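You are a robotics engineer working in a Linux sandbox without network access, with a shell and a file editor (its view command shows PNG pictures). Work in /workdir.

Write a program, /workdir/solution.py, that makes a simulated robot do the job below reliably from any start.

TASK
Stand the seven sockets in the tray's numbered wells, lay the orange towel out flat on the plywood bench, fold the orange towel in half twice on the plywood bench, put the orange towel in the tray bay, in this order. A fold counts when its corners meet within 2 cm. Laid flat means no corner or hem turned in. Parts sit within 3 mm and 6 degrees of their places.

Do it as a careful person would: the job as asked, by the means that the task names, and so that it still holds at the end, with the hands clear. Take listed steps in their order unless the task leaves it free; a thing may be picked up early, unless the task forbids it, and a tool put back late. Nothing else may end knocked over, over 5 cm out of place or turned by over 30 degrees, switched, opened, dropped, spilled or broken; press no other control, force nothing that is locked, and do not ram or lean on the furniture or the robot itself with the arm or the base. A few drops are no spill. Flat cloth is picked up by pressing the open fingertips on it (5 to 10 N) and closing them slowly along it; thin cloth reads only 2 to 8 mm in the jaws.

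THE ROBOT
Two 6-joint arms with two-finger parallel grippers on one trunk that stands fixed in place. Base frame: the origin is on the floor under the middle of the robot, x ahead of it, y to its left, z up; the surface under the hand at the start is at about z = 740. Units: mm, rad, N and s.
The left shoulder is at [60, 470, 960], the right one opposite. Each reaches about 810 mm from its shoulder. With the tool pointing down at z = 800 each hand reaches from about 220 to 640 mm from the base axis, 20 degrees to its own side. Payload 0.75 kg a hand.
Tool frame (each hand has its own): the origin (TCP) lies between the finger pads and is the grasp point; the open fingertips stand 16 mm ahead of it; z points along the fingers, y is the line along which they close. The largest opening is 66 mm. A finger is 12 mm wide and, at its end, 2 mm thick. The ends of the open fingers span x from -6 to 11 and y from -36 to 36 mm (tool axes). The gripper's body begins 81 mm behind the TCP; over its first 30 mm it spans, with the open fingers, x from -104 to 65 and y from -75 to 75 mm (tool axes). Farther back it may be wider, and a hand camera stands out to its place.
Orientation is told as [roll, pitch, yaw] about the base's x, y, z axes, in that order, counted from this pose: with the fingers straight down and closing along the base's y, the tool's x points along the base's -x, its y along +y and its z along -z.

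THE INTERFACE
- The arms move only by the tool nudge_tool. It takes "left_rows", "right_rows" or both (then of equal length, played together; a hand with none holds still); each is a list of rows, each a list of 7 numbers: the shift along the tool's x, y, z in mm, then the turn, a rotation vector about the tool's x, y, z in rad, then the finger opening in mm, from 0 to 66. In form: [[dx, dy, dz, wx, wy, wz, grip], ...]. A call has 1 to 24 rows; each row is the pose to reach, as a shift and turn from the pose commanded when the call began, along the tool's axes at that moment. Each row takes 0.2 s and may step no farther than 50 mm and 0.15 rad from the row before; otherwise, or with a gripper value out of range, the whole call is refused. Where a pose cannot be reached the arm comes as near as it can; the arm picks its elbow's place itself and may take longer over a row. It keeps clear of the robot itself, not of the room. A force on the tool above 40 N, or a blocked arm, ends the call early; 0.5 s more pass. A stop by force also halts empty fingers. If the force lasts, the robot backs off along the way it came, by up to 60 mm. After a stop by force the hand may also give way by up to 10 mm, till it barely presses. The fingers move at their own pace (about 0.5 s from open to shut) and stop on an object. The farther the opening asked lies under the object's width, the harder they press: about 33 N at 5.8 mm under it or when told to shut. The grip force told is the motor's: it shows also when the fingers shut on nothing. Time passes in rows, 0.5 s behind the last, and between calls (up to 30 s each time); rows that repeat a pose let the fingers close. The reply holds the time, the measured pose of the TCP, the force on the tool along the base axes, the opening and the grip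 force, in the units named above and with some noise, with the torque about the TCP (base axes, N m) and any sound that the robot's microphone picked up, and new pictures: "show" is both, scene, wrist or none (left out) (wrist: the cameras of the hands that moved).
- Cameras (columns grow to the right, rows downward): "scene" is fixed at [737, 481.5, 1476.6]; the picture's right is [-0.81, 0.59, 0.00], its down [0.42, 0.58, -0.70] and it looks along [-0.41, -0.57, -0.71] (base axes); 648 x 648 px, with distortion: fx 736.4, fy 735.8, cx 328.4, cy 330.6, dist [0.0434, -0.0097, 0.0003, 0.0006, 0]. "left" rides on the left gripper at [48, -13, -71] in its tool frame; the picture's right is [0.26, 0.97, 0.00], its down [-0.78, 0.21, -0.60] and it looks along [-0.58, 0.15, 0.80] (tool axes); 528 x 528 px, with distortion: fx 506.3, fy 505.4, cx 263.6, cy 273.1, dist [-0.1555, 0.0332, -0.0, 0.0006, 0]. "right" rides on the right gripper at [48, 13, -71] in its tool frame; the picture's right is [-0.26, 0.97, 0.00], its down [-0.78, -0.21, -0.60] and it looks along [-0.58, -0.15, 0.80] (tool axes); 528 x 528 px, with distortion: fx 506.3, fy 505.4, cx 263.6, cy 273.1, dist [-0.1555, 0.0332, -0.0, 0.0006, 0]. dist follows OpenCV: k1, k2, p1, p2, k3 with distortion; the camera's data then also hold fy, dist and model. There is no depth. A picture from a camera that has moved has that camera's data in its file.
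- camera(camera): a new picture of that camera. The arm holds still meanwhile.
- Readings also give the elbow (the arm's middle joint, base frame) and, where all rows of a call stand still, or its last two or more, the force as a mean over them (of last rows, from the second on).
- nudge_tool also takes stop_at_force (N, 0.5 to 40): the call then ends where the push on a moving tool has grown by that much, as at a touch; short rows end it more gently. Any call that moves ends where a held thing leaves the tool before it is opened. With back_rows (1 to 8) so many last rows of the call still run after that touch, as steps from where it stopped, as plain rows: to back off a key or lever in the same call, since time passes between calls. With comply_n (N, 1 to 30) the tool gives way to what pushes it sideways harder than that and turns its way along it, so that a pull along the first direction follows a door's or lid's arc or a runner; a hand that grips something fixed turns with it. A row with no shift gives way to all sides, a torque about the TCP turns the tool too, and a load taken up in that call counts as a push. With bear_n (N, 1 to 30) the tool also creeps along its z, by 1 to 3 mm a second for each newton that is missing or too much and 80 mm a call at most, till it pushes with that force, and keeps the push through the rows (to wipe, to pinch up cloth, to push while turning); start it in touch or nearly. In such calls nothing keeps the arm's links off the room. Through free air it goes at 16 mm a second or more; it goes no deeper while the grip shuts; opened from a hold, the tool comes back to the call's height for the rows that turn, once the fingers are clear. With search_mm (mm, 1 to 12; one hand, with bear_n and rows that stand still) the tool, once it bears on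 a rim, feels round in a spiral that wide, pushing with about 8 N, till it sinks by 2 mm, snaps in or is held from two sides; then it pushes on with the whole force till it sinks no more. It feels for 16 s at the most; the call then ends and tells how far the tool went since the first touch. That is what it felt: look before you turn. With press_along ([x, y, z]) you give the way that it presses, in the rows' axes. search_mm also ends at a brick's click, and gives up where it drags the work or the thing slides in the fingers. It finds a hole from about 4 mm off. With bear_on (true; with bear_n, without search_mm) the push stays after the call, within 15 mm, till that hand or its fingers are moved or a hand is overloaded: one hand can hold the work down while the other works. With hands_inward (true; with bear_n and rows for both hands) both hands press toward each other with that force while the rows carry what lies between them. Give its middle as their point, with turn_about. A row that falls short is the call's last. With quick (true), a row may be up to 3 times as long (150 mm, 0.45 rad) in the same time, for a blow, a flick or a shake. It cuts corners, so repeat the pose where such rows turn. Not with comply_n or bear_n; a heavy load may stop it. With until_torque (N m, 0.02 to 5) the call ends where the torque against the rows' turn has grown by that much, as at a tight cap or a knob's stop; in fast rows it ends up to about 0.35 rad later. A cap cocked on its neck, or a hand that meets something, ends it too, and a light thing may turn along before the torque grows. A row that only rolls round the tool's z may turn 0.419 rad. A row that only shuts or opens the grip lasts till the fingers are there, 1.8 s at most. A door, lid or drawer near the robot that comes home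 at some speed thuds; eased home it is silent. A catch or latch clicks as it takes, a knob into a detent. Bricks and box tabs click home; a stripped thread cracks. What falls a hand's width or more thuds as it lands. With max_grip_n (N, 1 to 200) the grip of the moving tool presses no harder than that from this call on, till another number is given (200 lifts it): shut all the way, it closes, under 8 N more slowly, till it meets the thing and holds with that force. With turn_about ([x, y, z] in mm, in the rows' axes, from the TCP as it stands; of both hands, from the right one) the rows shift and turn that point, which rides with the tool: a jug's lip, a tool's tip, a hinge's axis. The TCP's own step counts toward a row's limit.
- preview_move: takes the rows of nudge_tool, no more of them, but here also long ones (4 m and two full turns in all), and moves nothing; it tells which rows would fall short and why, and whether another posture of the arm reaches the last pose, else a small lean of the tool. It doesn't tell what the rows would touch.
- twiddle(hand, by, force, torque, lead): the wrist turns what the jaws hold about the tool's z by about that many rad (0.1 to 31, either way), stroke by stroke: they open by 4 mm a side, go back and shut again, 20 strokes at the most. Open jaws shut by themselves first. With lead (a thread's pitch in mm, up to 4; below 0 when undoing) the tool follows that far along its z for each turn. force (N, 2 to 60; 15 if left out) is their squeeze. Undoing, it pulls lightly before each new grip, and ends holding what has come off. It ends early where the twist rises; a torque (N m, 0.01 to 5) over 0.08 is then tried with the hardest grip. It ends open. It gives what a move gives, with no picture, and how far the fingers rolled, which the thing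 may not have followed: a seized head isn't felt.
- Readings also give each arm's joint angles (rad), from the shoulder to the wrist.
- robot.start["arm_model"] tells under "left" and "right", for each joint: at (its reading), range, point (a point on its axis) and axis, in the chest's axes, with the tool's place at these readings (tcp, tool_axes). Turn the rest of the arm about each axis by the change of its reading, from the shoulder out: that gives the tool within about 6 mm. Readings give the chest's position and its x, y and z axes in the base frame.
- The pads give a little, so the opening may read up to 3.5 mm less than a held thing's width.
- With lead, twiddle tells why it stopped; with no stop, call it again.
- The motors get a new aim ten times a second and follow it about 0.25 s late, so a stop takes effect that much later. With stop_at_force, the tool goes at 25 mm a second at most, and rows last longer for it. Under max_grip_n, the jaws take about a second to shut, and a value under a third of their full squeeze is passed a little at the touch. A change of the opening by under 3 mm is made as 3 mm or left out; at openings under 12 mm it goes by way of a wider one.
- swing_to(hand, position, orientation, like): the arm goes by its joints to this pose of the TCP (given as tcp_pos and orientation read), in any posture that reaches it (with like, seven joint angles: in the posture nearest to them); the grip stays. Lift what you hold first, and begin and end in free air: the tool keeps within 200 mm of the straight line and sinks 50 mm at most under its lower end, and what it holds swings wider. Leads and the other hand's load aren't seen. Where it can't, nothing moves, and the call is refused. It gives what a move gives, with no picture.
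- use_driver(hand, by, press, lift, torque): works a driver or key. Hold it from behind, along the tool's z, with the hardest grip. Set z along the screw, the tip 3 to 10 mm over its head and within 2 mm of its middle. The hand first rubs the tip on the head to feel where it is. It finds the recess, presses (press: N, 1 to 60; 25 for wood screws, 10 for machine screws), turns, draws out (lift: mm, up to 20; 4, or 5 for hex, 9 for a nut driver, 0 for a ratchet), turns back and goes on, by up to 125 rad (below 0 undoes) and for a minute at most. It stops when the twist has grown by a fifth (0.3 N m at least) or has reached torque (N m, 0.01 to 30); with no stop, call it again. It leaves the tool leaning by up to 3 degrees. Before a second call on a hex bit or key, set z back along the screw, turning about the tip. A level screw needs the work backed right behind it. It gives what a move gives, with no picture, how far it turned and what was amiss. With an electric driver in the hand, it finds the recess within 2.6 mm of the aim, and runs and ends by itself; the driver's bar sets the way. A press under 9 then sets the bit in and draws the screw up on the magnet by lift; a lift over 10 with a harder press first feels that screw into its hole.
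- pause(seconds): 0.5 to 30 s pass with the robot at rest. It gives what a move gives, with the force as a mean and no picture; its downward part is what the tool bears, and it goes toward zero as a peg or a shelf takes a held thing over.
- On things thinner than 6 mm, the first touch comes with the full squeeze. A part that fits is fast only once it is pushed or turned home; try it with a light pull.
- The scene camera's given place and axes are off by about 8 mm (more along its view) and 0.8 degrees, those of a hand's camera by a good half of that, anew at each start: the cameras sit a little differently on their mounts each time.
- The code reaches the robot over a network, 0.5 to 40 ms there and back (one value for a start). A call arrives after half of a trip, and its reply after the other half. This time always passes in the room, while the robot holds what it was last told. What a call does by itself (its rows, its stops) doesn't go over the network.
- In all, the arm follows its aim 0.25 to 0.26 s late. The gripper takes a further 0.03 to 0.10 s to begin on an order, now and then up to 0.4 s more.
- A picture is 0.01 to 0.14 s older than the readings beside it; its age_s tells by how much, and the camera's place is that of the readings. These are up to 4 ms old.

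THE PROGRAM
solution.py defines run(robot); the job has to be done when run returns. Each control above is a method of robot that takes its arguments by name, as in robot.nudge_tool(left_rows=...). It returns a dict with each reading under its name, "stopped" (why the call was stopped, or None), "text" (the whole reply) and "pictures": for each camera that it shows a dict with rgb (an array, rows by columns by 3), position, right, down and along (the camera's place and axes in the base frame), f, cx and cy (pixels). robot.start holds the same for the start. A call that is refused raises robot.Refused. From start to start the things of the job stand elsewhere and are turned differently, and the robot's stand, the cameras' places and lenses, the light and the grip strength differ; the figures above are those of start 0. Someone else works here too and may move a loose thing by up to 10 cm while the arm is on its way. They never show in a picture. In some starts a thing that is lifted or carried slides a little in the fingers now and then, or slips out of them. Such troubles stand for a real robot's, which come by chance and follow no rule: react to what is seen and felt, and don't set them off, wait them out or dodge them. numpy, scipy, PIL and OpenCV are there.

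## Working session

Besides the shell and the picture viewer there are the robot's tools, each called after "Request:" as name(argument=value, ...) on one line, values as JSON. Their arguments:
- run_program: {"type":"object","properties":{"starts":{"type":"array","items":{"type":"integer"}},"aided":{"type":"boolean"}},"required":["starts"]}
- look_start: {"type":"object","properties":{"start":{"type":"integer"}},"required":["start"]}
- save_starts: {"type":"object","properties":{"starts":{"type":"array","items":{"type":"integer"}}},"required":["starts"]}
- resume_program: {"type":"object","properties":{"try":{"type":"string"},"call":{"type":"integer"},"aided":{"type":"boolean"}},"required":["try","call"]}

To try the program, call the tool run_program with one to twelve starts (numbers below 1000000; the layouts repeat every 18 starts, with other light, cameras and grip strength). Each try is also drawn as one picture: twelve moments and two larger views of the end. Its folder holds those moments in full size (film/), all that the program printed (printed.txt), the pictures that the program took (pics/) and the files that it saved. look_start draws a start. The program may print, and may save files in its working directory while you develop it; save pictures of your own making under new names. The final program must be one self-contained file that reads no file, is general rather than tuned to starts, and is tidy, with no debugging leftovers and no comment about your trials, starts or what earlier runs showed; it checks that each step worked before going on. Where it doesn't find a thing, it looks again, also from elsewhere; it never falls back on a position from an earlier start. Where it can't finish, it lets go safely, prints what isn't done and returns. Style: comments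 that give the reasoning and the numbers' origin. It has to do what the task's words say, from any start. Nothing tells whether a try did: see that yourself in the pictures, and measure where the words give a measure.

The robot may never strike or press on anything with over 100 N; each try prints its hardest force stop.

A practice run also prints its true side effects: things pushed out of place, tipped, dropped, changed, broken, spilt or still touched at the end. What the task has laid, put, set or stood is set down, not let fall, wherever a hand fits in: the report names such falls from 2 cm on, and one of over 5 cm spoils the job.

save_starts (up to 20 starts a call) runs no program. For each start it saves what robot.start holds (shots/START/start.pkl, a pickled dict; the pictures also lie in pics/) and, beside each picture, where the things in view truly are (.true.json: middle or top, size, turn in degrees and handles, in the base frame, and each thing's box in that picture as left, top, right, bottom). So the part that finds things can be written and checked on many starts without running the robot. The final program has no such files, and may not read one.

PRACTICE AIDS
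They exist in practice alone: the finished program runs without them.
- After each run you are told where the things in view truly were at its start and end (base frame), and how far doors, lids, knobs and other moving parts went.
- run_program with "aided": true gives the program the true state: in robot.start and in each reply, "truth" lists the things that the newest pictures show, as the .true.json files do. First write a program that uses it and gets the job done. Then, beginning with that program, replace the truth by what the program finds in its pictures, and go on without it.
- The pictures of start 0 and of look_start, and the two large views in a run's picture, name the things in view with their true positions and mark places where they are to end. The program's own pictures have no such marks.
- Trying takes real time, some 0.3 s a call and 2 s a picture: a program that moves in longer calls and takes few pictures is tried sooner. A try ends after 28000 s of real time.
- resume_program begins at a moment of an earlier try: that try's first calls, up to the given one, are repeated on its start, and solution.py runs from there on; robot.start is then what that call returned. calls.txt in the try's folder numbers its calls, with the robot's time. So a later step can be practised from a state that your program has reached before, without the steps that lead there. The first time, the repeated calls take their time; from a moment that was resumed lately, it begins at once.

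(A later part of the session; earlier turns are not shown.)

```bash
cd /workdir; sed -n 275,470p src/f_towel.py
```

```text
                pose = arm.holding_pose(point + THICK * UP, yaw, towards, most=0.7) if spin < 2.75 else None
                if pose and self.free_for(pose, opening):
                    cost = 2 * abs(off) + 0.2 * spin + norm(lean_and_yaw(pose[1])[0])
                    best = min(best, (cost, pose), key=lambda option: option[0])
        return best[1]

    def touch(self, arm, pose, opening, force):
        """Bring the fingertips just over the cloth. Returns the options that press them down on it."""
        self.park(*[other for other in self.arms if other is not arm and other.grip > 0])
        self.travel(arm, (pose[0] + 45 * UP, pose[1]), grip=opening)
        miss = self.creep(arm, (pose[0] + 3 * UP, pose[1]), -UP, (20, 8, 0))
        dbg("touch miss", miss)  #DBG
        return dict(bear_n=force, press_along=[float(k) for k in arm.command[1].T @ -UP])

    def pinch(self, arm, pose, opening=STRADDLE, force=5.0, follow=np.zeros(3)):
        """Press the fingertips on the cloth and close them slowly. True if cloth is in the jaws.

        The hand moves by follow for each millimetre that a finger closes.
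        """
        press = self.touch(arm, pose, opening, force)
        if force > 5:
            self.set_grip(arm, opening, 6, **press)
            dbg('pressed', arm.tip, 'outer z', arm.tip[2] - BENCH - arm.gap / 2 * abs(arm.pose[1][2, 1]), arm.force)  #DBG
        for _ in range(3):      # cloth that slides off a pad is taken for a loss, and halts the fingers
            grips = np.r_[[arm.gap] * 5, np.linspace(arm.gap - 4, 0, 12), 0, 0]
            (pos, axes), closed = arm.goal, (arm.gap - np.maximum(grips, 8)).clip(0) / 2
            if not self.play({arm: [(pos + k * follow, axes) for k in closed]}, {arm: grips}, **press):
                break
        dbg("pinch", arm.name, "tip", arm.tip, "lean", norm(lean_and_yaw(pose[1])[0]), "force", arm.force, "GAP", arm.gap)  #DBG
        return 1.0 < arm.gap < opening - 4

    def rolled_pose(self, arm, tip, way, roll, opening, most=0.76, yaw=None):
        """The pose that closes along way, with the finger on that side raised by roll; or None.

        To reach out, it leans only about the closing line, which leaves the roll as it is.
        It has room to follow that finger while it closes.
        """
        out = arm.outward(tip)
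        towards = out + wrap(bearing(way) + np.pi / 2 - out, np.pi)
        yaw = towards if yaw is None else yaw + wrap(towards - yaw, np.pi)
        for pitch in np.arange(0, most, 0.03):
            axes = turn(roll * np.cross(way, UP)) @ tool_axes(yaw, pitch, towards)
            pos = tip - TIP * axes[:, 2] + 5.4 * abs(axes[2, 0]) * UP
            if all(arm.reaches(pos + k * opening * way - 6 * k * UP, axes) for k in (0, 0.6)) and self.free_for((pos, axes), opening):
                return pos, axes
        return None

    def end_pose(self, arm, end, way, opening, drop, most=0.76):
        """The pose with one fingertip on the cloth and the other, lower by drop, 8 mm before its end.

        way points into the cloth. None if out of reach.
        """
        poses = (self.rolled_pose(arm, end - 8 * way + opening / 2 * (np.cos(roll) * way + np.sin(roll) * UP), way, roll, opening, most)
                 for roll in drop / opening - np.array([0, 0.04, 0.08]))
        return next((pose for pose in poses if pose), None)

    def pinch_end(self, arm, pose, way, opening, force=10.0):
        """Push the end of the cloth up against the finger that stays on it. True if cloth is in the jaws."""
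        return self.pinch(arm, pose, opening, force, pose[1][:, 1] * np.sign(pose[1][:, 1] @ way) * [1, 1, -1])

    def sweep(self, routes, speed=150.0, towards=None):
        """Lead the fingertips through lists of (point, yaw), the arms in step, at this many mm/s."""
        routes = {arm: [(arm.goal[0] + TIP * arm.goal[1][:, 2], lean_and_yaw(arm.goal[1])[1])] + list(route)
                  for arm, route in routes.items()}
        paths = {arm: [] for arm in routes}
        for leg in range(len(next(iter(routes.values()))) - 1):
            count = max(int(np.ceil(norm(route[leg + 1][0] - route[leg][0]) / (0.2 * speed) + 1e-6)) for route in routes.values())
            for arm, route in routes.items():
                (a, _), (b, _) = route[leg:leg + 2]
                yaw_a, yaw_b = (arm.outward(p) + wrap(yaw - arm.outward(p)) for p, yaw in route[leg:leg + 2])
                for k in np.arange(1, count + 1) / count:
                    paths[arm].append(self.carrying_pose(arm, a + k * (b - a), yaw_a + k * (yaw_b - yaw_a), towards))
        return self.play({arm: path + path[-1:] for arm, path in paths.items()})

    @staticmethod
    def carrying_pose(arm, tip, yaw, towards=None):
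        """The most upright pose for the fingertips at a point, or as near to it as they come.

        It leans away from the shoulder, or as nearly towards a given bearing as reach allows.
        """
        out, distance = arm.outward(tip), norm((tip - arm.shoulder)[:2])
        for part in np.arange(0, 1, 0.1) if towards is not None else ():
            pose = arm.holding_pose(tip, yaw, towards + part * wrap(out - towards), most=1.05, slack=10)
            if pose:
                return pose
        towards = out + np.pi * (distance < 300 and tip[2] < BENCH + 200)
        for shift in range(0, 400, 5):      # 450 mm from the shoulder, every height is in reach
            pose = arm.holding_pose(tip + shift * np.sign(450 - distance) * heading(out), yaw, towards, most=1.7, slack=10)
            if pose:
                return pose
        raise Stuck(f"the {arm.name} hand does not reach {tip.round()}")

    def release(self, *arms, opening=30.0):
        """Open the fingers and raise the hands."""
        self.play({arm: [arm.goal] * 4 for arm in arms}, {arm: np.linspace(8, opening, 4) for arm in arms})
        self.lift_off(*arms)

    def lift_off(self, *arms):
        self.play({arm: arm.glide(arm.goal, (arm.goal[0] + 70 * UP, arm.goal[1]), 20) for arm in arms})

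    def give_up_hold(self):
        """After a miss or a slip: lay what still hangs in a hand on the free bench, and let go.

        It is lifted clear first, since cloth that hangs over the bench's edge would pull the rest down.
        """
        for arm in self.arms[::-1] * 3:     # a way that was cut short is taken again
            if arm.grip == 0 and arm.gap > 1.0 and arm.tip[2] > BENCH + 70:
                self.set_grip(self.other(arm), OPEN, 3)
                self.park(self.other(arm))
                here, middle, end = arm.tip, self.spot(230, 200, 470), self.spot(90, 90, 35)
                spin = np.clip(wrap(lean_and_yaw(arm.goal[1])[1] - arm.outward(here)), -2, 2)
                self.sweep({arm: [(place, arm.outward(place) + spin) for place in (at((2 * here + middle) / 3, middle[2]), middle, end)]})
        for arm in self.arms:
            if arm.grip < OPEN:
                self.release(arm)

    def trail_pose(self, tip):
        """The right hand's pinch for trail (or None), the line's two ends and the turn on the way."""
        start, end = self.spot(392, 412), self.spot(55, 15)
        turned = wrap(bearing(start - end) - bearing(tip.inward))
        return self.pinch_pose(self.right, tip.hold, tip.inward, end, turned), start, end, turned

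    def trail(self, tip):
        """Hang the towel from a tip and lay it out in a line that ends where the left hand reaches.

        What hangs lowest, and so trails last, is always a corner.
        """
        arm, (pose, start, end, turned) = self.right, self.trail_pose(tip)
        self.steps = []
        if not self.pinch(arm, pose):
            return self.give_up_hold()
        yaw = lean_and_yaw(pose[1])[1]
        route = [(at(tip.hold, BENCH + 160), yaw), ((tip.hold + start) / 2 + 400 * UP, yaw + turned / 2), (start + 540 * UP, yaw + turned / 2)]
        route += [(start + k * (end - start) + z * UP, yaw + turned * (1 + k) / 2) for k, z in ((0, 490), (0.25, 400), (0.7, 170), (1, 10))]
        if self.sweep({arm: route}):
            return self.give_up_hold()
        self.let_go_at = [(arm.tip, tip.score)]
        self.release(arm)

    def abreast(self, yaws, *stages, side=SIDE):
        """Lead both hands through stages of (x, height, distance between them). True if a hold is lost."""
        routes = {arm: [(self.spot(x, side + span * (arm is self.right), z), yaws[arm]) for x, z, span in stages] for arm in self.arms}
        return self.sweep(routes) or min(arm.gap for arm in self.arms) < 1.0

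    def lift_by_two(self, poses):
        """Pinch with both hands and raise them a little. True if both hold the towel."""
        return (all(self.pinch(arm, poses[arm]) for arm in self.arms)
                and not self.sweep({arm: [(at(arm.tip, BENCH + 90), lean_and_yaw(arm.goal[1])[1])] for arm in self.arms})
                and min(arm.gap for arm in self.arms) > 1.0)

    def shake_out(self, tips, poses, yaws):
        """Lift the towel by two tips, draw it taut between them and lay it down towards the robot."""
        left, right = self.arms
        if not self.lift_by_two(poses) or self.abreast(yaws, (200, 350, norm(left.tip - right.tip) - 15)):
            return self.give_up_hold()
        diagonal = norm(tips[0].point - tips[1].point) > LONG + 20
        span, near, side = (DIAGONAL - 2 * INSET, 52, 24) if diagonal else (SPAN, NEAR, SIDE)      # short of the shirt
        self.steps.append("diagonal" if diagonal else "hem")
        # Touching down as far ahead as the left hand reaches leaves a way to drag the free hem straight.
        far = next(x for x in range(390, 150, -5)
                   if left.holding_pose(self.spot(x, side, 260), yaws[left], left.outward(self.spot(x, side)), most=1.7, slack=10))
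        stages = (far, 320), (far, 270), (far - 25, 215), (near + 40, 45), (near, 10)
        if self.abreast(yaws, *[(x, z, span) for x, z in stages], side=side):
            return self.give_up_hold()
        self.let_go_at = [(arm.tip, 1.0 if diagonal else tip.score) for arm, tip in zip(self.arms, tips)]
        self.release(left, right)

    def hem_poses(self, shape):
        """Each hand's pinch of the near hem, close to its corner; None if out of reach."""
        a, b = (tip.point for tip in shape.corners()[:2])
        poses = {}
        for arm, point in ((self.left, a + HEM_INSET * unit(b - a)), (self.right, b + HEM_INSET * unit(a - b))):
            point = shape.ring[np.linalg.norm(shape.ring - point, axis=1).argmin()]
            poses[arm] = self.measure(point)[0] > 10 and self.end_pose(arm, point, np.cross(UP, unit(b - a)), WIDE, 4.0)
        return poses if all(poses.values()) else None

    def take_hem(self, shape):
        """Pinch the near hem by its ends. Returns these, or None."""
        a, b = (tip.point for tip in shape.corners()[:2])
        poses = self.hem_poses(shape)
        return (a, b) if poses and all(self.pinch_end(arm, poses[arm], np.cross(UP, unit(b - a)), WIDE) for arm in self.arms) else None

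    def hang_over_edge(self, ends, side):
        """Lift the towel by the hem that the hands hold and lower its free hem behind the bench's edge.

        Drawn over that edge, a hem cannot tuck under. Returns the hands' yaws and distance, or None.
        """
        if ends is None:
            return None
        a, b = ends
        yaws = {arm: lean_and_yaw(arm.goal[1])[1] + self.tray.yaw - np.pi / 2 - bearing(b - a) for arm in self.arms}
        span = min(LONG, norm(a - b) + 28) - 2 * HEM_INSET + 14     # the soft arms yield 14 mm to keep the hem taut
        for stages in (((60, 150), (-25, 315)), ((-25, 215),)):
            if self.abreast(yaws, *[(x, z, span) for x, z in stages], side=side):
                return None
            self.wait(0.7)      # lets the swing die down
```

```bash
cd /workdir; sed -n 470,645p src/f_towel.py
```

```text
            self.wait(0.7)      # lets the swing die down
        return yaws, span

    # ---- spreading ----

    def pair_poses(self, a, b):
        """Each hand's pinch of two tips and its yaw for laying them down; None if out of reach."""
        line, poses, yaws = bearing(b.point - a.point), {}, {}
        for arm, tip, inward in ((self.left, a, line), (self.right, b, line + np.pi)):
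            # With the line between the hands along the bench's edge, the cloth leaves each hand half forward.
            turned = wrap(-np.pi / 2 - line) + wrap(inward + arm.side * np.pi / 4 - bearing(tip.inward))
            poses[arm] = self.pinch_pose(arm, tip.hold, tip.inward, self.spot(NEAR, 230 - 195 * arm.side), turned)
            if poses[arm] is None:
                return None
            yaws[arm] = lean_and_yaw(poses[arm][1])[1] + turned
        return poses, yaws

    def best_pair(self, tips):
        """The two tips that promise most, with their pinches; None if no pair is worth a try."""
        options = []
        for a in tips:
            for b in tips:
                span = norm(a.point - b.point)
                if span > SHORT + 10 and (a.point - b.point)[1] > 0.3 * span:
                    # A long hem is the aim. Only opposite corners lie farther apart; laid down
                    # from those, the towel shows all four.
                    if span < LONG + 20:
                        options.append((np.interp(span, (SHORT + 10, LONG - 30), (0.4, 1)) * a.score * b.score, a, b))
                    elif "diagonal" not in self.steps:
                        options.append((0.1 + 0.02 * (a.score + b.score) + 1e-4 * span, a, b))
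        for worth, a, b in sorted(options, key=lambda option: -option[0]):
            plan = worth > 0.06 and self.pair_poses(a, b)
            if plan:
                dbg("PAIR", worth, a.point, b.point)  #DBG
                return ((a, b), *plan)
        return None

    def spread(self, shape):
        """Take the towel a step nearer to lying flat."""
        tips, (a, b, _, _) = shape.tips(), (tip.point for tip in shape.corners())
        if shape.area > 0.68 * LONG * SHORT and (a - b) @ heading(self.tray.yaw + np.pi / 2) > max(330, 0.9 * norm(a - b)):
            if not self.hem_poses(shape) and self.steps[-3:] != ["drag"] * 3 and self.drag(shape):
                return self.steps.append("drag")
            if self.hem_poses(shape) and self.steps.count("turn") < 4:
                self.steps.append("turn")
                return self.turn_over(self.take_hem(shape))
        if "hem" not in self.steps and self.steps.count("pair") < 4:
            for point, score in self.let_go_at:     # a corner stays creased from the pinch
                for tip in sorted(tips, key=lambda tip: norm(tip.hold - point))[:1]:
                    tip.score = max(tip.score, 0.9 * score) if norm(tip.hold - point) < 30 else tip.score
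            pair = self.best_pair(tips)
            if pair:
                flap = shape.flap_over(*(tip.point for tip in pair[0])) if self.steps[-1:] == ["diagonal"] else None
                if flap is not None and self.peel(min(tips, key=lambda tip: norm(tip.point - flap)), pair[0][0]):
                    return None
                self.steps.append("pair")
                return self.shake_out(*pair)
        # What stays rolled up along a diagonal is hung from one of its sides.
        ends = [point for point, _ in self.let_go_at] if self.steps[-1:] == ["diagonal"] else []
        tips = [tip for tip in tips if self.trail_pose(tip)[0]]
        if not tips:
            return self.upset(shape)
        # Chance has a say, so that a pinch that fails is not tried for ever.
        return self.trail(max(tips, key=lambda tip: (0.15 + tip.score) * norm(tip.point - shape.middle) * self.random.uniform(0.6, 1)
                              * (0.3 if any(norm(tip.hold - end) < 40 for end in ends) else 1)))

    def peel(self, flap, corner):
        """Turn a flap back off the hem that starts at corner; lifted, the hem would carry it like a washing line.

        False if the flap is out of reach.
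        """
        arm, goal = self.right, self.spot(12, self.measure(corner.point)[1] + 0.85 * norm(flap.point - corner.point), 25)
        turned = 0.6 * wrap(bearing(goal - corner.point) - bearing(flap.point - corner.point))
        pose = self.pinch_pose(arm, flap.hold, flap.inward, goal, turned)
        if pose is None:
            return False
        self.steps.append("peel")
        if self.pinch(arm, pose):
            yaw, way = lean_and_yaw(pose[1])[1], goal - flap.hold
            self.sweep({arm: [(flap.hold + k * way + z * UP, yaw + k * turned) for k, z in ((0.1, 70), (0.4, 130), (0.8, 80), (1, 0))]})
        self.give_up_hold()
        return True

    def turn_over(self, ends):
        """Comb out a towel that is held by a long hem: hang it up and lay it down forwards."""
        left, side, hold = self.left, SIDE - 4, self.hang_over_edge(ends, SIDE - 4)
        if hold is None:
            return self.give_up_hold()
        yaws, span = hold
        # The left hand lets go as low as it can while the free hem comes up on the bench.
        ends = [(300, 20), (300, 40)] + [(x, 65) for x in range(300, 100, -10)]
        poses = (left.holding_pose(self.spot(x, side, z), yaws[left], left.outward(self.spot(x, side)), most=1.7, slack=10) for x, z in ends)
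        x, z = next(end for end, pose in zip(ends, poses) if pose and self.clearance(pose, 30.0, self.in_wells()) > 3)
        arc = [((215 + k * k * (x - 215)) * np.sin(k * np.pi / 2), z + (215 - z) * np.cos(k * np.pi / 2), span) for k in np.arange(1, 7) / 6]
        dbg('turn end', x, z)  #DBG
        if self.abreast(yaws, *arc, side=side):
            return self.give_up_hold()
        self.let_go_at = []
        self.release(*self.arms, opening=40.0)

    def drag(self, shape):
        """Draw the nearly flat towel along by its leading hem, until both hands reach its near corners."""
        ends = np.array([tip.point for tip in shape.corners()[:2]])
        ways = np.array([self.spot(45, 30), self.spot(45, 30 + norm(ends[1] - ends[0]))]) - ends
        # The corner that has farther to go has the say.
        corner, way = (np.average(k, 0, (ways ** 2).sum(1) + 1) for k in (ends, ways))
        inward = np.cross(UP, np.roll(shape.ring, -15, 0) - np.roll(shape.ring, 15, 0))
        leading = [(point, unit(normal)) for point, normal in zip(shape.ring[::12], inward[::12])
                   if unit(normal) @ unit(way) < -0.6 and self.measure(point)[0] > 10]
        # Pulled in line with that corner, the towel does not swivel about it.
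        for point, normal in sorted(leading, key=lambda hold: abs(np.cross(hold[0] - corner, way)[2])):
            for arm in self.arms:
                pose = self.end_pose(arm, point, normal, WIDE, 4.0)
                goal = point + 30 * normal + way + 15 * unit(way)
                if pose and self.rolled_pose(arm, goal + 15 * UP, normal, 0.0, 50.0):
                    if self.pinch_end(arm, pose, normal, WIDE):
                        yaw = lean_and_yaw(pose[1])[1]
                        self.sweep({arm: [(at(arm.tip, BENCH + 30), yaw), (goal + 30 * UP, yaw), (goal + 15 * UP, yaw)]}, 100)
                    self.give_up_hold()
                    tell(self, 'dragged')  #DBG
                    return True
        return False

    def upset(self, shape):
        """Lift the towel by its top layer alone, so that any folds fall open, and lay it on the free bench."""
        inward = [unit(shape.middle - point) for point in shape.ring[::40]]
        places = [(shape.middle, heading(k * np.pi / 4)) for k in range(4)]
        places += [(point + 45 * way, way) for point, way in zip(shape.ring[::40], inward)]
        self.random.shuffle(places)
        self.steps, self.let_go_at = [], []
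        for point, along in places:
            for arm in self.arms[::-1]:
                # The layers' height is not known: the fingers feel their way down from above them.
                pose = self.pinch_pose(arm, at(point, BENCH + 30), along, opening=44.0)
                if pose and self.clearance((pose[0] - 18 * UP, pose[1]), 44.0, self.in_wells()) > 3:
                    if self.pinch(arm, pose, 44.0, 7.0):
                        self.sweep({arm: [(at(point, BENCH + 200), lean_and_yaw(pose[1])[1])]})
                    return self.give_up_hold()
        raise Stuck("the towel lies out of reach")

    # ---- folding ----

    def look_at_stack(self, near, a, b, layers):
        """stacked_corners, from a close picture; from another one if that is not clear."""
        near = at(near, self.tray.ground(near + 40 * (a + b)) + layers * LAYER)
        found = None, near
        for inward, distance in ((25, 240), (25, 330), (70, 280)):
            arm = found[0] is None and self.look_down(near + inward * (a + b), distance)
            found = stacked_corners(self.look(arm), self.tray, near, a, b) if arm else found
        return found

    def strip_corners(self, shape):
        """The left and right corner of the once folded towel's lower layer, and those of its upper one.

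        They are measured like spot. Where the upper layer hides a lower hem, that lies where it was
        last seen; where it hides one end, that is a towel's length from the other.
        """
        ahead, leftward = heading(self.tray.yaw), heading(self.tray.yaw + np.pi / 2)
        stacks = [self.look_at_stack(tip.point, ahead, -arm.side * leftward, 2) for arm, tip in zip(self.arms, shape.corners())]
        if any(top is None for top, _ in stacks):
            return None
        upper, lower = (np.array([self.measure(stack[k])[:2] for stack in stacks]) for k in (0, 1))
        shows = (upper - lower) * [[1, 1], [1, -1]] > 2.5
        self.hems = lower[:, 0] = np.where(shows[:, 0], lower[:, 0], np.maximum(self.hems, lower[:, 0]))
        for k, sign in ((0, 1), (1, -1)):
            if not shows[k, 1]:
                lower[k, 1] = sign * max(sign * lower[k, 1], sign * lower[1 - k, 1] - LONG + 1)
        return lower, upper

    def laying_axes(self, arm, point, way, roll=0.12):
        """How to hold an end that is to fall along way: with the finger on that side raised by roll, or as near to that as may be."""
        rolls = sorted(np.arange(-0.6, 0.13, 0.06), key=lambda other: abs(other - roll))
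        poses = (self.rolled_pose(arm, point, way, other, 8.0, yaw=lean_and_yaw(arm.goal[1])[1]) for other in rolls)
        return next((pose[1] for pose in poses if pose), arm.goal[1])

    def steer(self, tips, axes=None):
```

```bash
cd /workdir; cat src/b_arm.py; cat src/d_cell.py
```

```text
# ======================================================================================
# The arms
# ======================================================================================

# Tool axes (columns) in the frame of the last link, whose x runs along the fingers.
LINK_TO_TOOL = np.array([[0.0, 0, 1], [0, 1, 0], [-1, 0, 0]])
X_AXIS, Y_AXIS = np.eye(3)[:2]
ROW_MM, ROW_RAD, ROWS = 46.0, 0.135, 24     # a little under nudge_tool's limits

# What lies between the readings and the truth, with the spread to be expected of each.
# Shoulder and elbow are nearly true; the degrees that the tool is off come from the wrist.
JOINTS, TOOL_SHIFT, BASE_SHIFT, CAMERA_TURN = slice(0, 6), slice(6, 9), slice(9, 12), slice(12, 15)
ERROR_SPREAD = np.r_[[0.01] * 3, [0.04] * 3, [5.0] * 3, 3.0, 3.0, 6.0, [0.007] * 3]


def finger_points(opening):
    """Points on the two fingers, which taper to their tips (tool axes; measured in pictures)."""
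    return np.array([[(x * (5.4 + 0.19 * s), side * (opening / 2 + y * (2.5 + 0.45 * s)), TIP - s)
                      for s in range(0, 71, 5) for x in (-1, 0, 1) for y in (0, 0.5, 1)] for side in (-1, 1)])


class Arm:
    """One arm's kinematics, calibration and last command.

    Poses are (position, axes) of the TCP. A read pose is one as the motors tell it; all
    other poses are true ones, in the frame that the calibration shares between the cameras.
    """

    def __init__(self, name, start):
        self.name = name
        self.side = 1 if name == "left" else -1
        model = start["arm_model"][name]
        shoulder, elbow, wrist = (np.array(model["point"][j]) for j in (1, 3, 5))
        self.shoulder = np.array(start["chest position"]) + shoulder @ np.array(start["chest axes"])
        self.upper, self.fore, self.hand = norm(elbow - shoulder), norm(wrist - elbow), norm(model["tcp"] - wrist)
        self.errors = np.zeros(len(ERROR_SPREAD))
        self.note(start)
        self.command = self.read
        self.grip = OPEN
        # The camera's given mount, and its place as the fingertips in its pictures tell it.
        view = View(start["pictures"][name])
        self.mount_pos = self.read[1].T @ (view.pos - self.read[0])
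        self.mount_axes = view.axes @ self.read[1]
        self.camera_pos = self.mount_pos.copy()

    def note(self, reply):
        def field(key):
            return reply[f"{self.name}_{key}"]
        axes = Rotation.from_euler("xyz", field("orientation")).as_matrix() @ FINGERS_DOWN
        self.read = (np.array(field("tcp_pos"), float), axes)
        self.gap = float(field("finger_gap"))
        self.force = np.array(field("ft_force"), float)

    def angles(self, pos, axes):
        """Swing, rise of upper arm and forearm, and the wrist's roll, bend and spin."""
        wrist = pos - self.hand * axes[:, 2] - self.shoulder
        span = min(norm(wrist), self.upper + self.fore - 0.01)
        rise = np.arctan2(wrist[2], norm(wrist[:2]))

        def corner(near, far):
            return np.arccos(np.clip((near ** 2 + span ** 2 - far ** 2) / (2 * near * span), -1, 1))
        swing, fore = bearing(wrist), rise - corner(self.fore, self.upper)
        m = (turn(swing * UP) @ turn(-fore * Y_AXIS)).T @ axes @ LINK_TO_TOOL.T
        return np.array([swing, rise + corner(self.upper, self.fore), fore, np.arctan2(m[1, 0], -m[2, 0]),
                         np.arccos(np.clip(m[0, 0], -1, 1)), np.arctan2(m[0, 1], m[0, 2])])

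    def forward(self, angles):
        swing, upper, fore, roll, bend, spin = angles
        out = self.upper * np.cos(upper) + self.fore * np.cos(fore)
        wrist = out * heading(swing) + (self.upper * np.sin(upper) + self.fore * np.sin(fore)) * UP
        axes = (turn(swing * UP) @ turn(-fore * Y_AXIS) @ turn(roll * X_AXIS) @ turn(bend * Y_AXIS)
                @ turn(spin * X_AXIS) @ LINK_TO_TOOL)
        return self.shoulder + wrist + self.hand * axes[:, 2], axes

    def true_pose(self, read, errors=None):
        errors = self.errors if errors is None else errors
        pos, axes = self.forward(self.angles(*read) + errors[JOINTS])
        return pos + axes @ errors[TOOL_SHIFT] + errors[BASE_SHIFT], axes

    def read_pose(self, pos, axes):
        pos = pos - axes @ self.errors[TOOL_SHIFT] - self.errors[BASE_SHIFT]
        return self.forward(self.angles(pos, axes) - self.errors[JOINTS])

    @property
    def pose(self):
        """Where the tool is."""
        return self.true_pose(self.read)

    @property
    def goal(self):
        """Where the tool is told to be; the soft joints stop some millimetres off it."""
        return self.true_pose(self.command)

    @property
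    def tip(self):
        pos, axes = self.pose
        return pos + TIP * axes[:, 2]

    def calibrated(self, view, errors=None):
        """A picture of this hand's camera, with the camera at its true place."""
        errors = self.errors if errors is None else errors
        axes = view.axes.T @ self.mount_axes
        pos, axes = self.true_pose((view.pos - axes @ self.mount_pos, axes), errors)
        return view.placed(pos + axes @ self.camera_pos, self.mount_axes @ turn(errors[CAMERA_TURN]) @ axes.T)

    def hide_fingers(self, view, opening):
        on_hand = view.placed(self.camera_pos, self.mount_axes)
        for finger in finger_points(opening):
            on_hand.hide(finger, 6)
        view.free = on_hand.free
        return view

    def outward(self, point):
        """Bearing of a point as seen from the shoulder."""
        return bearing(at(point, 0) - self.shoulder)

    def reaches(self, pos, axes, slack=20.0):
        """True if the pose leaves the elbow some slack and the wrist clear of its limits.

        The upper arm stays 0.154 rad over the level at least. The wrist bends by 2.2 rad and
        spins by 3.05 rad at most; nearly straight, its two rolls would swing wildly.
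        """
        span = norm(pos - axes @ (self.errors[TOOL_SHIFT] + self.hand * UP) - self.errors[BASE_SHIFT] - self.shoulder)
        if not 200 < span < self.upper + self.fore - slack:
            return False
        _, upper, _, roll, bend, spin = self.angles(pos, axes)
        return upper > 0.16 + 0.0015 * slack and abs(roll) < 1.3 and 0.25 < bend < 2.05 and abs(spin) < 2.85

    def holding_pose(self, tip, yaw, towards=None, least=0.0, most=1.4, slack=20.0):
        """The most upright pose that brings the fingertips to a point, or None."""
        for lean in np.arange(least, most + 1e-6, 0.02):
            axes = tool_axes(yaw, lean, towards)
            if self.reaches(tip - TIP * axes[:, 2], axes, slack):
                return tip - TIP * axes[:, 2], axes
        return None

    def glide(self, start, end, step=ROW_MM, count=None):
        """Poses along a straight line; the spin keeps within the wrist's range on the way."""
        (lean_a, yaw_a), (lean_b, yaw_b) = lean_and_yaw(start[1]), lean_and_yaw(end[1])
        out_a, out_b = self.outward(start[0]), self.outward(end[0])
        yaw_a, yaw_b = out_a + wrap(yaw_a - out_a), out_b + wrap(yaw_b - out_b)
        sweep = np.hypot(norm(lean_b - lean_a), 1.15 * (yaw_b - yaw_a))
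        count = count or max(1, int(np.ceil(max(norm(end[0] - start[0]) / step, sweep / (0.9 * ROW_RAD)))))
        return [(start[0] + k * (end[0] - start[0]),
                 turn(lean_a + k * (lean_b - lean_a)) @ turn((yaw_a + k * (yaw_b - yaw_a)) * UP) @ FINGERS_DOWN)
                for k in np.arange(1, count + 1) / count]


class Hands:
    """Moves the two arms to true poses and takes calibrated pictures."""

    def __init__(self, robot):
        self.robot = robot
        self.left, self.right = Arm("left", robot.start), Arm("right", robot.start)
        self.arms = (self.left, self.right)
        self.scene_place = None     # the scene camera's true place and axes, once known

    def other(self, arm):
        return self.right if arm is self.left else self.left

    def note(self, reply):
        for arm in self.arms:
            arm.note(reply)
        return reply

    def play(self, paths, grips=None, **options):
        """Run the arms through lists of poses, together. Returns why it stopped, or None.

        grips gives an arm's new opening, as one number or as one for each pose.
        """
        count = max(len(path) for path in paths.values())
        plans = {}
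        for arm, path in paths.items():
            grip = np.broadcast_to((grips or {}).get(arm, arm.grip), len(path))
            plan = [(arm.read_pose(*pose), float(np.clip(g, 0, OPEN))) for pose, g in zip(path, grip)]
            plans[arm] = plan + plan[-1:] * (count - len(plan))
        plans = self.within_limits(plans, 3 if options.get("quick") else 1)
        for first in range(0, len(next(iter(plans.values()))), ROWS):
            rows = {}
            for arm, plan in plans.items():
                pos, axes = arm.command
                rows[arm.name + "_rows"] = [
                    [*map(float, axes.T @ (p - pos)), *map(float, turn_vector(axes.T @ a)), grip]
                    for (p, a), grip in plan[first:first + ROWS]]
                arm.command, arm.grip = plan[first:first + ROWS][-1]
            reply = self.note(self.robot.nudge_tool(**rows, **options))
            dbg_move(self, plans, reply, options)  #DBG
            stopped = reply["stopped"] or ("out of reach" in reply["text"] and "out of reach")
            if stopped or "bear_n" in options:
                for arm in plans:       # the robot has shifted the command to where the tool is
                    arm.command = arm.read
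            if stopped:
                return stopped
        return None

    @staticmethod
    def within_limits(plans, pace):
        """Cut rows that are too long into equal parts, alike for both arms."""
        last = {arm: arm.command for arm in plans}
        out = {arm: [] for arm in plans}
        for rows in zip(*plans.values()):
            steps = {arm: (pose[0] - last[arm][0], turn_vector(pose[1] @ last[arm][1].T))
                     for arm, (pose, _) in zip(plans, rows)}
            parts = 1 + int(max(max(norm(shift) / 49.5, norm(spin) / 0.148) for shift, spin in steps.values()) / pace)
            for arm, (pose, grip) in zip(plans, rows):
                shift, spin = steps[arm]
                out[arm] += [((last[arm][0] + k * shift, turn(k * spin) @ last[arm][1]), grip)
                             for k in np.arange(1, parts + 1) / parts]
                last[arm] = pose
        return out

    def move(self, arm, *poses, grip=None, step=ROW_MM, **options):
        """Move one arm in straight lines through the poses, and let it come to rest."""
        path = [arm.goal]
        for pose in poses:
            path += arm.glide(path[-1], pose, step)
        return self.play({arm: path[1:] + path[-1:]}, None if grip is None else {arm: grip}, **options)

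    def creep(self, arm, pose, way, stops, **options):
        """Come to a pose along a direction, halting at these distances before it.

        Friction leaves the joints behind their command by much the same amount as long as they
        keep their direction, so each step adds the lag that the last one left.
        """
        for distance in stops:
            (pos, axes), (goal_pos, goal_axes) = arm.pose, arm.goal
            self.move(arm, (pose[0] - distance * way + goal_pos - pos, goal_axes @ axes.T @ pose[1]), step=20, **options)
        return arm.pose[0] - pose[0]

    def shift(self, arm, offset, **options):
        pos, axes = arm.goal
        return self.move(arm, (pos + offset, axes), **options)

    def set_grip(self, arm, grip, rows=1, **options):
        return self.play({arm: [arm.goal] * rows}, {arm: grip}, **options)

    def wait(self, seconds):
        self.note(self.robot.pause(seconds=seconds))

    def picture(self, camera):
        return View(self.robot.camera(camera=camera)["pictures"][camera])

    def look(self, arm):
        return arm.hide_fingers(arm.calibrated(self.picture(arm.name)), arm.gap)

    def look_scene(self):
        view = self.picture("scene")
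        return view.placed(*self.scene_place) if self.scene_place else view


# The robot's own stand reaches over the bench's near edge up to here (seen in pictures).
STAND_FRONT, STAND_TOP = 185.0, 835.0


class Cell(Hands):
    """The calibrated robot at its bench."""

    def __init__(self, robot):
        super().__init__(robot)
        self.tray = None

    def park(self, *arms):
        """Swing hands up and out to their own side, clear of the work and the cameras."""
        paths = {}
        for arm in arms:
            pos, axes = arm.goal
            rest = (at(arm.shoulder + [270, -70 * arm.side, 0], BENCH + 290), tool_axes(-0.3 * arm.side, 0.25))
            if norm(pos - rest[0]) > 30:
                high = (at(pos, max(pos[2], BENCH + 150)), axes)
                paths[arm] = (arm.glide(arm.goal, high) if pos[2] < BENCH + 145 else []) + arm.glide(high, rest)
        if paths:
            self.play(paths, {arm: OPEN for arm in paths})

    def viewpoint(self, arm, target, distance, axes):
        """The pose with these axes from which the camera sees the target clear of the fingers."""
        sight = unit(axes @ arm.mount_axes.T @ [0, -0.12, 1])
        pos = target - distance * sight - axes @ arm.camera_pos
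        # 110 mm over the bench clears all that stands on it, a heap of cloth included.
        clear = pos[2] > BENCH + 110 + TIP and pos[0] > 210
        return (pos, axes) if clear and arm.reaches(pos, axes) else None

    def overhead(self, arm, target, distance, sight=-UP):
        """The reachable pose that sees the target most nearly along a line of sight, or None."""
        out, best = arm.outward(target), (np.inf, None)
        now = wrap(lean_and_yaw(arm.goal[1])[1] - out)
        for spin in np.arange(-2.7, 2.71, 0.3):
            leans = [(0, 0)] + [(a, b) for a in (0.2, 0.4, 0.55, 0.7) for b in np.arange(12) * np.pi / 6]
            for lean, towards in leans:
                axes = tool_axes(out + spin, lean, out + towards)
                steep = unit(axes @ arm.mount_axes.T @ [0, -0.12, 1]) @ sight
                cost = np.arccos(min(steep, 1.0)) + 0.06 * abs(spin - now)
                if cost < best[0]:
                    pose = self.viewpoint(arm, target, distance, axes)
                    best = (cost, pose) if pose else best
        return best[1]

    def travel(self, arm, pose, **options):
        """Go to a pose by a way that passes over all that stands on the bench."""
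        (pos, axes), high = arm.goal, BENCH + 115
        corners = [(at(pos, high), axes)] * bool(pos[2] < high) + [(at(pose[0], high), pose[1])] * bool(pose[0][2] < high)
        return self.move(arm, *corners, pose, pose, **options)

    def look_down(self, target, distance, sight=-UP):
        """Bring the nearer hand's camera over a point. Returns that arm, or None."""
        for arm in sorted(self.arms, key=lambda arm: norm(arm.shoulder - target)):
            pose = self.overhead(arm, target, distance, sight)
            if pose:
                self.park(self.other(arm))
                self.travel(arm, pose, grip=OPEN)
                return arm
        return None

    def clearance(self, pose, opening, sockets, cloth=()):
        """How far the hand in this pose keeps from bench, tray, robot's stand, sockets and cloth."""
        body = [(x, y, z) for x in (-104, -20, 65) for y in (-75, -38, 0, 38, 75) for z in (-81, -111)] + [(75, 0, -55)]
        points = pose[0] + np.vstack([*finger_points(opening), body]) @ pose[1].T
        local = self.tray.local(points)
        # Heights are held better than places, so they count threefold.
        wall = (local[:, 0] > 110) | ((np.abs(local[:, 1]) > TRAY_HALF[1] - TRAY_WALL - 4) & (local[:, 0] > TRAY_ROW_END - 4))
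        top = np.where(wall, TRAY_WALL_TOP, np.where(local[:, 0] < TRAY_ROW_END + 4, TRAY_ROW_TOP - 3, TRAY_FLOOR))
        gaps = [np.maximum(self.tray.distance(points), 3 * (local[:, 2] - top)), 3 * local[:, 2],
                np.maximum(points[:, 0] - STAND_FRONT, points[:, 2] - STAND_TOP)]
        gaps += [socket.distance(points) for socket in sockets]
        gaps += [(np.abs((socket.body() - pose[0]) @ pose[1] - [-20, 0, -140]) - [85, 75, 59]).max(1) for socket in sockets]
        if len(cloth):      # cloth gives way, so it only has to stay out from between the fingers and under the body
            cloth = (np.array(cloth) - pose[0]) @ pose[1]
            gaps.append(4 + 0.4 * np.maximum(np.maximum(np.abs(cloth[:, 0]) - 8, np.abs(cloth[:, 1]) - opening / 2), 0))
            gaps.append(4 + 0.4 * np.maximum((np.abs(cloth - [-20, 0, -110]) - [100, 85, 45]).max(1), 0))
        return min(gap.min() for gap in gaps)

    def find_tray(self):
        """The tray (None if it does not show) and the scene picture that it was sought in."""
        view = self.picture("scene")
        score, tray, _ = match_row(view, np.array([420.0, 100, 0]), 350, np.radians(np.arange(-30, 31, 2.0)))[0]
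        dbg("tray", score, tray.pos, tray.yaw)  #DBG
        return tray if score > 0.15 else None, view

    def tour(self, arm, tray, opening):
        """Pictures of the tray from postures in which each wrist joint shows its offset."""
        views = []
        for spin, lean, towards in ((0, 0, 0), (0.7, 0.45, -2.0), (1.4, 0.3, 0), (2.4, 0.55, 0), (0.3, 0.3, 0.5),
                                    (-0.7, 0.45, 2.0), (-1.4, 0.35, -0.5), (-2.3, 0.55, 0.2), (0, 0.3, np.pi)):
            poses = (self.viewpoint(arm, target, distance, tool_axes(out + spin * arm.side, lean, out + towards * arm.side))
                     for along in (0, 50, 100) for distance in (270, 330, 400)
                     for target in [tray.place(-70, along * arm.side, 20)] for out in [arm.outward(target)])
            pose = next((pose for pose in poses if pose), None)
            if pose:
                self.travel(arm, pose, grip=opening)
                views.append(self.picture(arm.name))
        self.park(arm)
        return views

    def measure_arms(self):
        """Look at the tray from several postures of each arm and solve for the arms' errors.

        True if the pictures agree; they do not, for one, if the tray was moved in between.
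        """
        tray, scene = self.find_tray()
        pictures = []
        for arm in self.arms if tray else ():
            arm.errors = 0 * arm.errors
            for opening in (OPEN, 40.0):    # wide open, a finger may lie outside the picture
                views = self.tour(arm, tray, opening)
                if len(views) > 1 and fit_fingertips(arm, views, opening):
                    pictures += [(arm, arm.hide_fingers(view, opening)) for view in views]
                    break
        fits = [snap_to_tray(arm.calibrated(view), tray) for arm, view in pictures]
        for _ in range(3):
            sightings = [(arm, view, *fit[:2]) for (arm, view), fit in zip(pictures, fits) if fit[2] > 80]
            if {sighting[0] for sighting in sightings} != set(self.arms):
                return False
            tray, misses = solve_calibration(self.arms, tray, sightings)
            fits = [fit_to_tray(arm.calibrated(view), tray, (6, 4, 3, 2), [0.01] * 3 + [3.0] * 3) for arm, view in pictures]
        self.tray = tray
        dbg("calibrated", self.tray.pos, self.tray.yaw, misses, [s[0].name[0] for s in sightings], len(pictures))  #DBG
        for arm in self.arms: dbg(arm.name, np.degrees(arm.errors[:6]), arm.errors[6:12], np.degrees(arm.errors[12:]))  #DBG
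        _, seen, _ = match_row(scene, self.tray.well(17), 60, self.tray.yaw + np.radians(np.arange(-3, 3.1, 0.5)))[0]  #DBG
        scene = scene.moved(np.r_[0, 0, self.tray.yaw - seen.yaw, self.tray.well(17) - seen.well(17)], seen.well(17))  #DBG
        scene, _, agree = fit_to_tray(scene, self.tray, (5, 3, 2), [0.01] * 3 + [8.0] * 3)  #DBG
        self.scene_place = (scene.pos, scene.axes)  #DBG
        return (misses < 6).sum() > 0.8 * len(pictures)

    def calibrate(self):
        for attempt in range(3):
            self.park(*self.arms)
            for arm in self.arms if attempt else ():    # in case it was the arms that hid the tray
                self.shift(arm, [-40 * attempt, 50 * attempt * arm.side, 0])
            if self.measure_arms():
                return
        raise Stuck("the cameras do not show the tray well enough to go by")
```

```bash
cd /workdir; cat dev/r5.py dev/mv.py dev/tw.py dev/w.py; diff <(sed -n '/def stow/,/return arm.side/p' src_bak_0100/f_towel.py) <(sed -n '/def stow/,/return arm.side/p' src/f_towel.py)
```

```text
import pickle, glob, sys, numpy as np
I=lambda a: 'None' if a is None or a is False else str(np.round(np.array(a,float)).astype(int).tolist()).replace(' ','')
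skip=sys.argv[2].split(',') if len(sys.argv)>2 else []
for f in sorted(glob.glob(f'/workdir/runs/{sys.argv[1]}*/rec.pkl')):
    print('==',f.split('/')[-2])
    for r in pickle.load(open(f,'rb')):
        n=r['note']; T=r['T']; ix=r['idx']; s=f"#{r['call']} {n}"; P=r['P']
        if n in skip: continue
        if n in('f1 start',): print(s,f"t{r['t']:.0f}",I(r['outline'][:2,:2]),*[f'{k}={v}' for k,v in P.items() if k not in('path','limit','how','lead')]); continue
        if not ix: continue
        if n=='al start': print(s,'wanted',I(r['wanted'])); continue
        if n=='f2 start': continue
        if n=='al seen':
            e=None if not r['seen'] else np.array(r['seen'])-np.array([T[ix['lower'],:2],T[ix['upper'],:2]])
            print(s,'err',I(e),'off',I((T[ix['upper']]-T[ix['lower']])[:,:2])); continue
        if n in('packet seen','bay seen'):
            print(s,f"top {I(r['top'])} outer {I(r['outer'])} est {I(r.get('est'))} SPREAD {np.linalg.norm(T[:,None,:2]-T[:,:2],axis=2).max():.0f}"); continue
        s+=f" lo{I(T[ix['lower']])} up{I(T[ix['upper']])}"
        if n.split()[1] in('over','pinched','missed'): k=r['tips'][:,2]<200; s+=f" tip{I(r['tips'][k])} g{np.round(np.array(r['gaps'])[k],1).tolist()}"
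        print(s)
import sys,glob,re,numpy as np
for a in sys.argv[1:]:
    run,r=a.split(':'); lo,hi=map(int,r.split('-')); L=open(sorted(glob.glob(f'/workdir/runs/{run}*/log.txt'),key=len)[0]).read().split('\n')
    tp=np.array(re.findall(r'\[([^\]]*)\]',[l for l in L if 'calibrated' in l][-1])[1].split(),float); print('==',a); rows={}
    for l in L:
        m=re.match(r'\[(\d+) \d+s\]\s+mv (\w) tip \[([^\]]*)\] goal-p \[([^\]]*)\] rot \[([^\]]*)\] F \[([^\]]*)\] gap (\S+)(.*)',l)
        if m and lo<=int(m[1])<=hi:
            t=np.array(m[3].split(),float); f=lambda s:' '.join(f'{float(x):.0f}' for x in s.split())
            rows.setdefault(int(m[1]),[]).append(f"{m[2]} ({t[0]-tp[0]+250:.0f},{tp[1]-145-t[1]:.0f},{t[2]-740:.0f}) lag[{f(m[4])}] rot[{f(m[5])}] F[{f(m[6])}] g{float(m[7]):.1f}{m[8].strip()[:70]}")
    for k,v in rows.items(): print(k,' | '.join(v))
def towel(c):
    t = DEV['truth']['orange towel']; return np.array([mine(c, p) for p in t['own_corners']]), t
def snap(c, note='', *arms):
    c.look_scene()
    for a in arms: c.look(a)
    P, t = towel(c); dbg('TOWEL', note, P.round().tolist(), 'open', t.get('lies_open'), 'top', t.get('top_z'), 'sides', np.linalg.norm(P - np.roll(P, -1, 0), axis=1), [a.gap for a in c.arms]); return P
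def over(c, arm, target, h=420):
    pose = c.overhead(arm, target, h)
    if pose: c.travel(arm, pose, grip=OPEN); return c.look(arm)
def yaw_of(arm): return lean_and_yaw(arm.goal[1])[1]
SCANS = []
def dbg_snap(c, note):
    if DEV['truth']: snap(c, note)
def dbg_scan(c, grid, mask, shape):
    P = None
    if 'orange towel' in DEV['truth']:
        P, t = towel(c); dbg('SCAN area', round(shape.area / LONG / SHORT, 3), 'open', t.get('lies_open'), 'top', t.get('top_z'), P.round().tolist(), np.linalg.norm(P - np.roll(P, -1, 0), axis=1))
    else: dbg('SCAN area', round(shape.area / LONG / SHORT, 3))
    for tip in shape.tips()[:6]:
        d = np.linalg.norm((P - tip.point)[:, :2], axis=1) if P is not None else np.zeros(1)
        dbg('      tip', tip.point[:2], float(tip.score), np.array(tip.features) * [57.3, 1, 1, 1], f'c{d.argmin()} {d.min():.0f}')
    SCANS.append(dict(call=DEV['calls'], low=grid.low, mask=np.packbits(mask), shape=mask.shape, truth=P)); pickle.dump(SCANS, open('scans.pkl', 'wb'))
def spots(c, P): q = c.tray.local(P); return np.c_[q[:, 0] + 250, -TRAY_HALF[1] - q[:, 1], q[:, 2]].round().astype(int).tolist()
def tell(c, note):
    c.look_scene(); P, t = towel(c); dbg('TOWEL', note, spots(c, P), 'open', t.get('lies_open'), 'top', t.get('top_z'), 'tips', spots(c, np.array([a.tip for a in c.arms])), [a.gap for a in c.arms]); return P
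def pull(c, arm, point, inward, target, inset=INSET, lift=18, look=False):
    hold = at(point, BENCH) + inset * inward; pose = c.pinch_pose(arm, hold, inward)[1]
    if pose is None: dbg('no pose'); return
    ok = c.pinch(arm, pose); y = yaw_of(arm)
    if look: c.look(arm)
    goal = at(target, BENCH) + inset * inward
    s = c.sweep({arm: [(hold + lift * UP, y), (goal + lift * UP, y), (goal + 6 * UP, y)]}, speed=100)
    if look: c.look(arm)
    c.release(arm); dbg('pulled', ok, s)
def report_sockets(c):
    c.look_scene()
    T = DEV['truth']['call-out tray']; tr = Tray(*T['centre'][:2], np.radians(T['yaw'] + 90))
    out = []
    for z in SIZES:
        t = sock(z); e = np.array(t['centre']) - (tr.well(z) + (HEIGHT[z] / 2 - WELL_DEPTH) * UP)
        out.append(f"{z}:{norm(e):.1f}/{t.get('tilt')}")
    dbg('SOCKETS', ' '.join(out), T['centre'], T['yaw'])
def next_params():
    import json
    q = json.load(open('/workdir/dev/queue.json')); P = q.pop(0) if len(q) > 1 else q[0]
    try: json.dump(q, open('/workdir/dev/queue.json', 'w'))
    except Exception as e: dbg('queue not writable', e)
    dbg('PARAMS', P); return P
def true_corners(c):
    P, _ = towel(c); m = P.mean(0)
    P = P[np.argsort([(bearing(p - m) - np.pi / 2) % (2 * np.pi) for p in P])]
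    return [Tip(at(p, BENCH), unit(at(unit(P[k - 1] - p) + unit(P[(k + 1) % 4] - p), 0)), 1.0) for k, p in enumerate(P)]
from lib import *
# w.py ncols RUN:call ... whole pictures
n=int(sys.argv[1]); w=min(528,1584//n); ims=[]; cache={}
for a in sys.argv[2:]:
    r,k=a.split(':')
    if r not in cache: cache[r]={v.call:v for v in views(r)}
    v=cache[r][int(k)]
    ims.append(label(cv2.resize((255*(v.rgb/255.)**.8).astype(np.uint8),(w,w),interpolation=cv2.INTER_AREA),f'{r} {k} {v.cam} {v.tag}'))
while len(ims)%n: ims.append(ims[0]*0)
cv2.imwrite('/tmp/o.png',np.vstack([np.hstack(ims[i:i+n]) for i in range(0,len(ims),n)])[...,::-1])
8,12c8,13
<         way, opening = unit(b + c - a - d), P['open']
<         goals = {arm: self.tray.place(BAY_X, 72 * arm.side, TRAY_FLOOR) for arm in self.arms}
<         plans = ((arm, part, self.end_pose(arm, a + part * (d - a), way, opening, 16.0, 0.31))
<                  for arm in self.arms if arm.holding_pose(goals[arm], 0, arm.outward(goals[arm]), most=0.5) for part in (0.42, 0.36, 0.3))
<         arm, part, pose = next((plan for plan in plans if plan[2]), (None,) * 3)
---
>         way, goals = unit(b + c - a - d), {arm: self.tray.place(BAY_X, 66 * arm.side, TRAY_FLOOR) for arm in self.arms}
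>         # Best is a hold near the middle of the end, and wide enough to gather a bottom layer that stops short.
>         plans = ((arm, part, opening, self.end_pose(arm, a + part * (d - a), way, opening, 20.0, 0.5))
>                  for parts in ((0.42, 0.36), (0.3, 0.24)) for arm in self.arms for part in parts for opening in (62.0, 54.0)
>                  if arm.holding_pose(goals[arm], 0, arm.outward(goals[arm]), most=0.5))
>         arm, part, opening, pose = next((plan for plan in plans if plan[3]), (None,) * 4)
16c17
<         rec(self, 'st pinched', part=part)  #DBG
---
>         rec(self, 'st pinched', part=part, opening=opening)  #DBG
21c22
<         route += [(goal + 174 * trailing + 255 * UP, yaw)]
---
>         route += [(goal + 160 * trailing + 255 * UP, yaw)]
23,24c24,26
<         arc = [(goal + k * trailing + z * UP, yaw) for k, z in ((174, 186), (152, 160), (107, 135), (67, 90), (40, 50))]
<         if self.sweep({arm: route}) or self.sweep({arm: arc}, 100):
---
>         # It leans along the bay, since a lean across it would turn the packet askew.
>         arc = [(goal + k * trailing + z * UP, yaw) for k, z in ((160, 230), (160, 182), (143, 157), (104, 130), (67, 88), (40, 50))]
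>         if self.sweep({arm: route}) or self.sweep({arm: arc}, 100, bearing(trailing)):
27,28c29,30
<         axes = {arm: self.laying_axes(arm, goal + 22 * UP, -trailing, P['sroll'])}
<         if any(self.steer({arm: goal + k * trailing + z * UP}, axes) for k, z in ((22, 28), (0, P['sz']))):
---
>         axes = {arm: self.laying_axes(arm, goal + 22 * UP, -trailing, -0.3)}
>         if any(self.steer({arm: goal + k * trailing + z * UP}, axes) for k, z in ((22, 28), (0, 17))):
31c33
<         self.let_fall([arm], -trailing, 46.0)
---
>         self.let_fall([arm], -trailing, 50.0)
```

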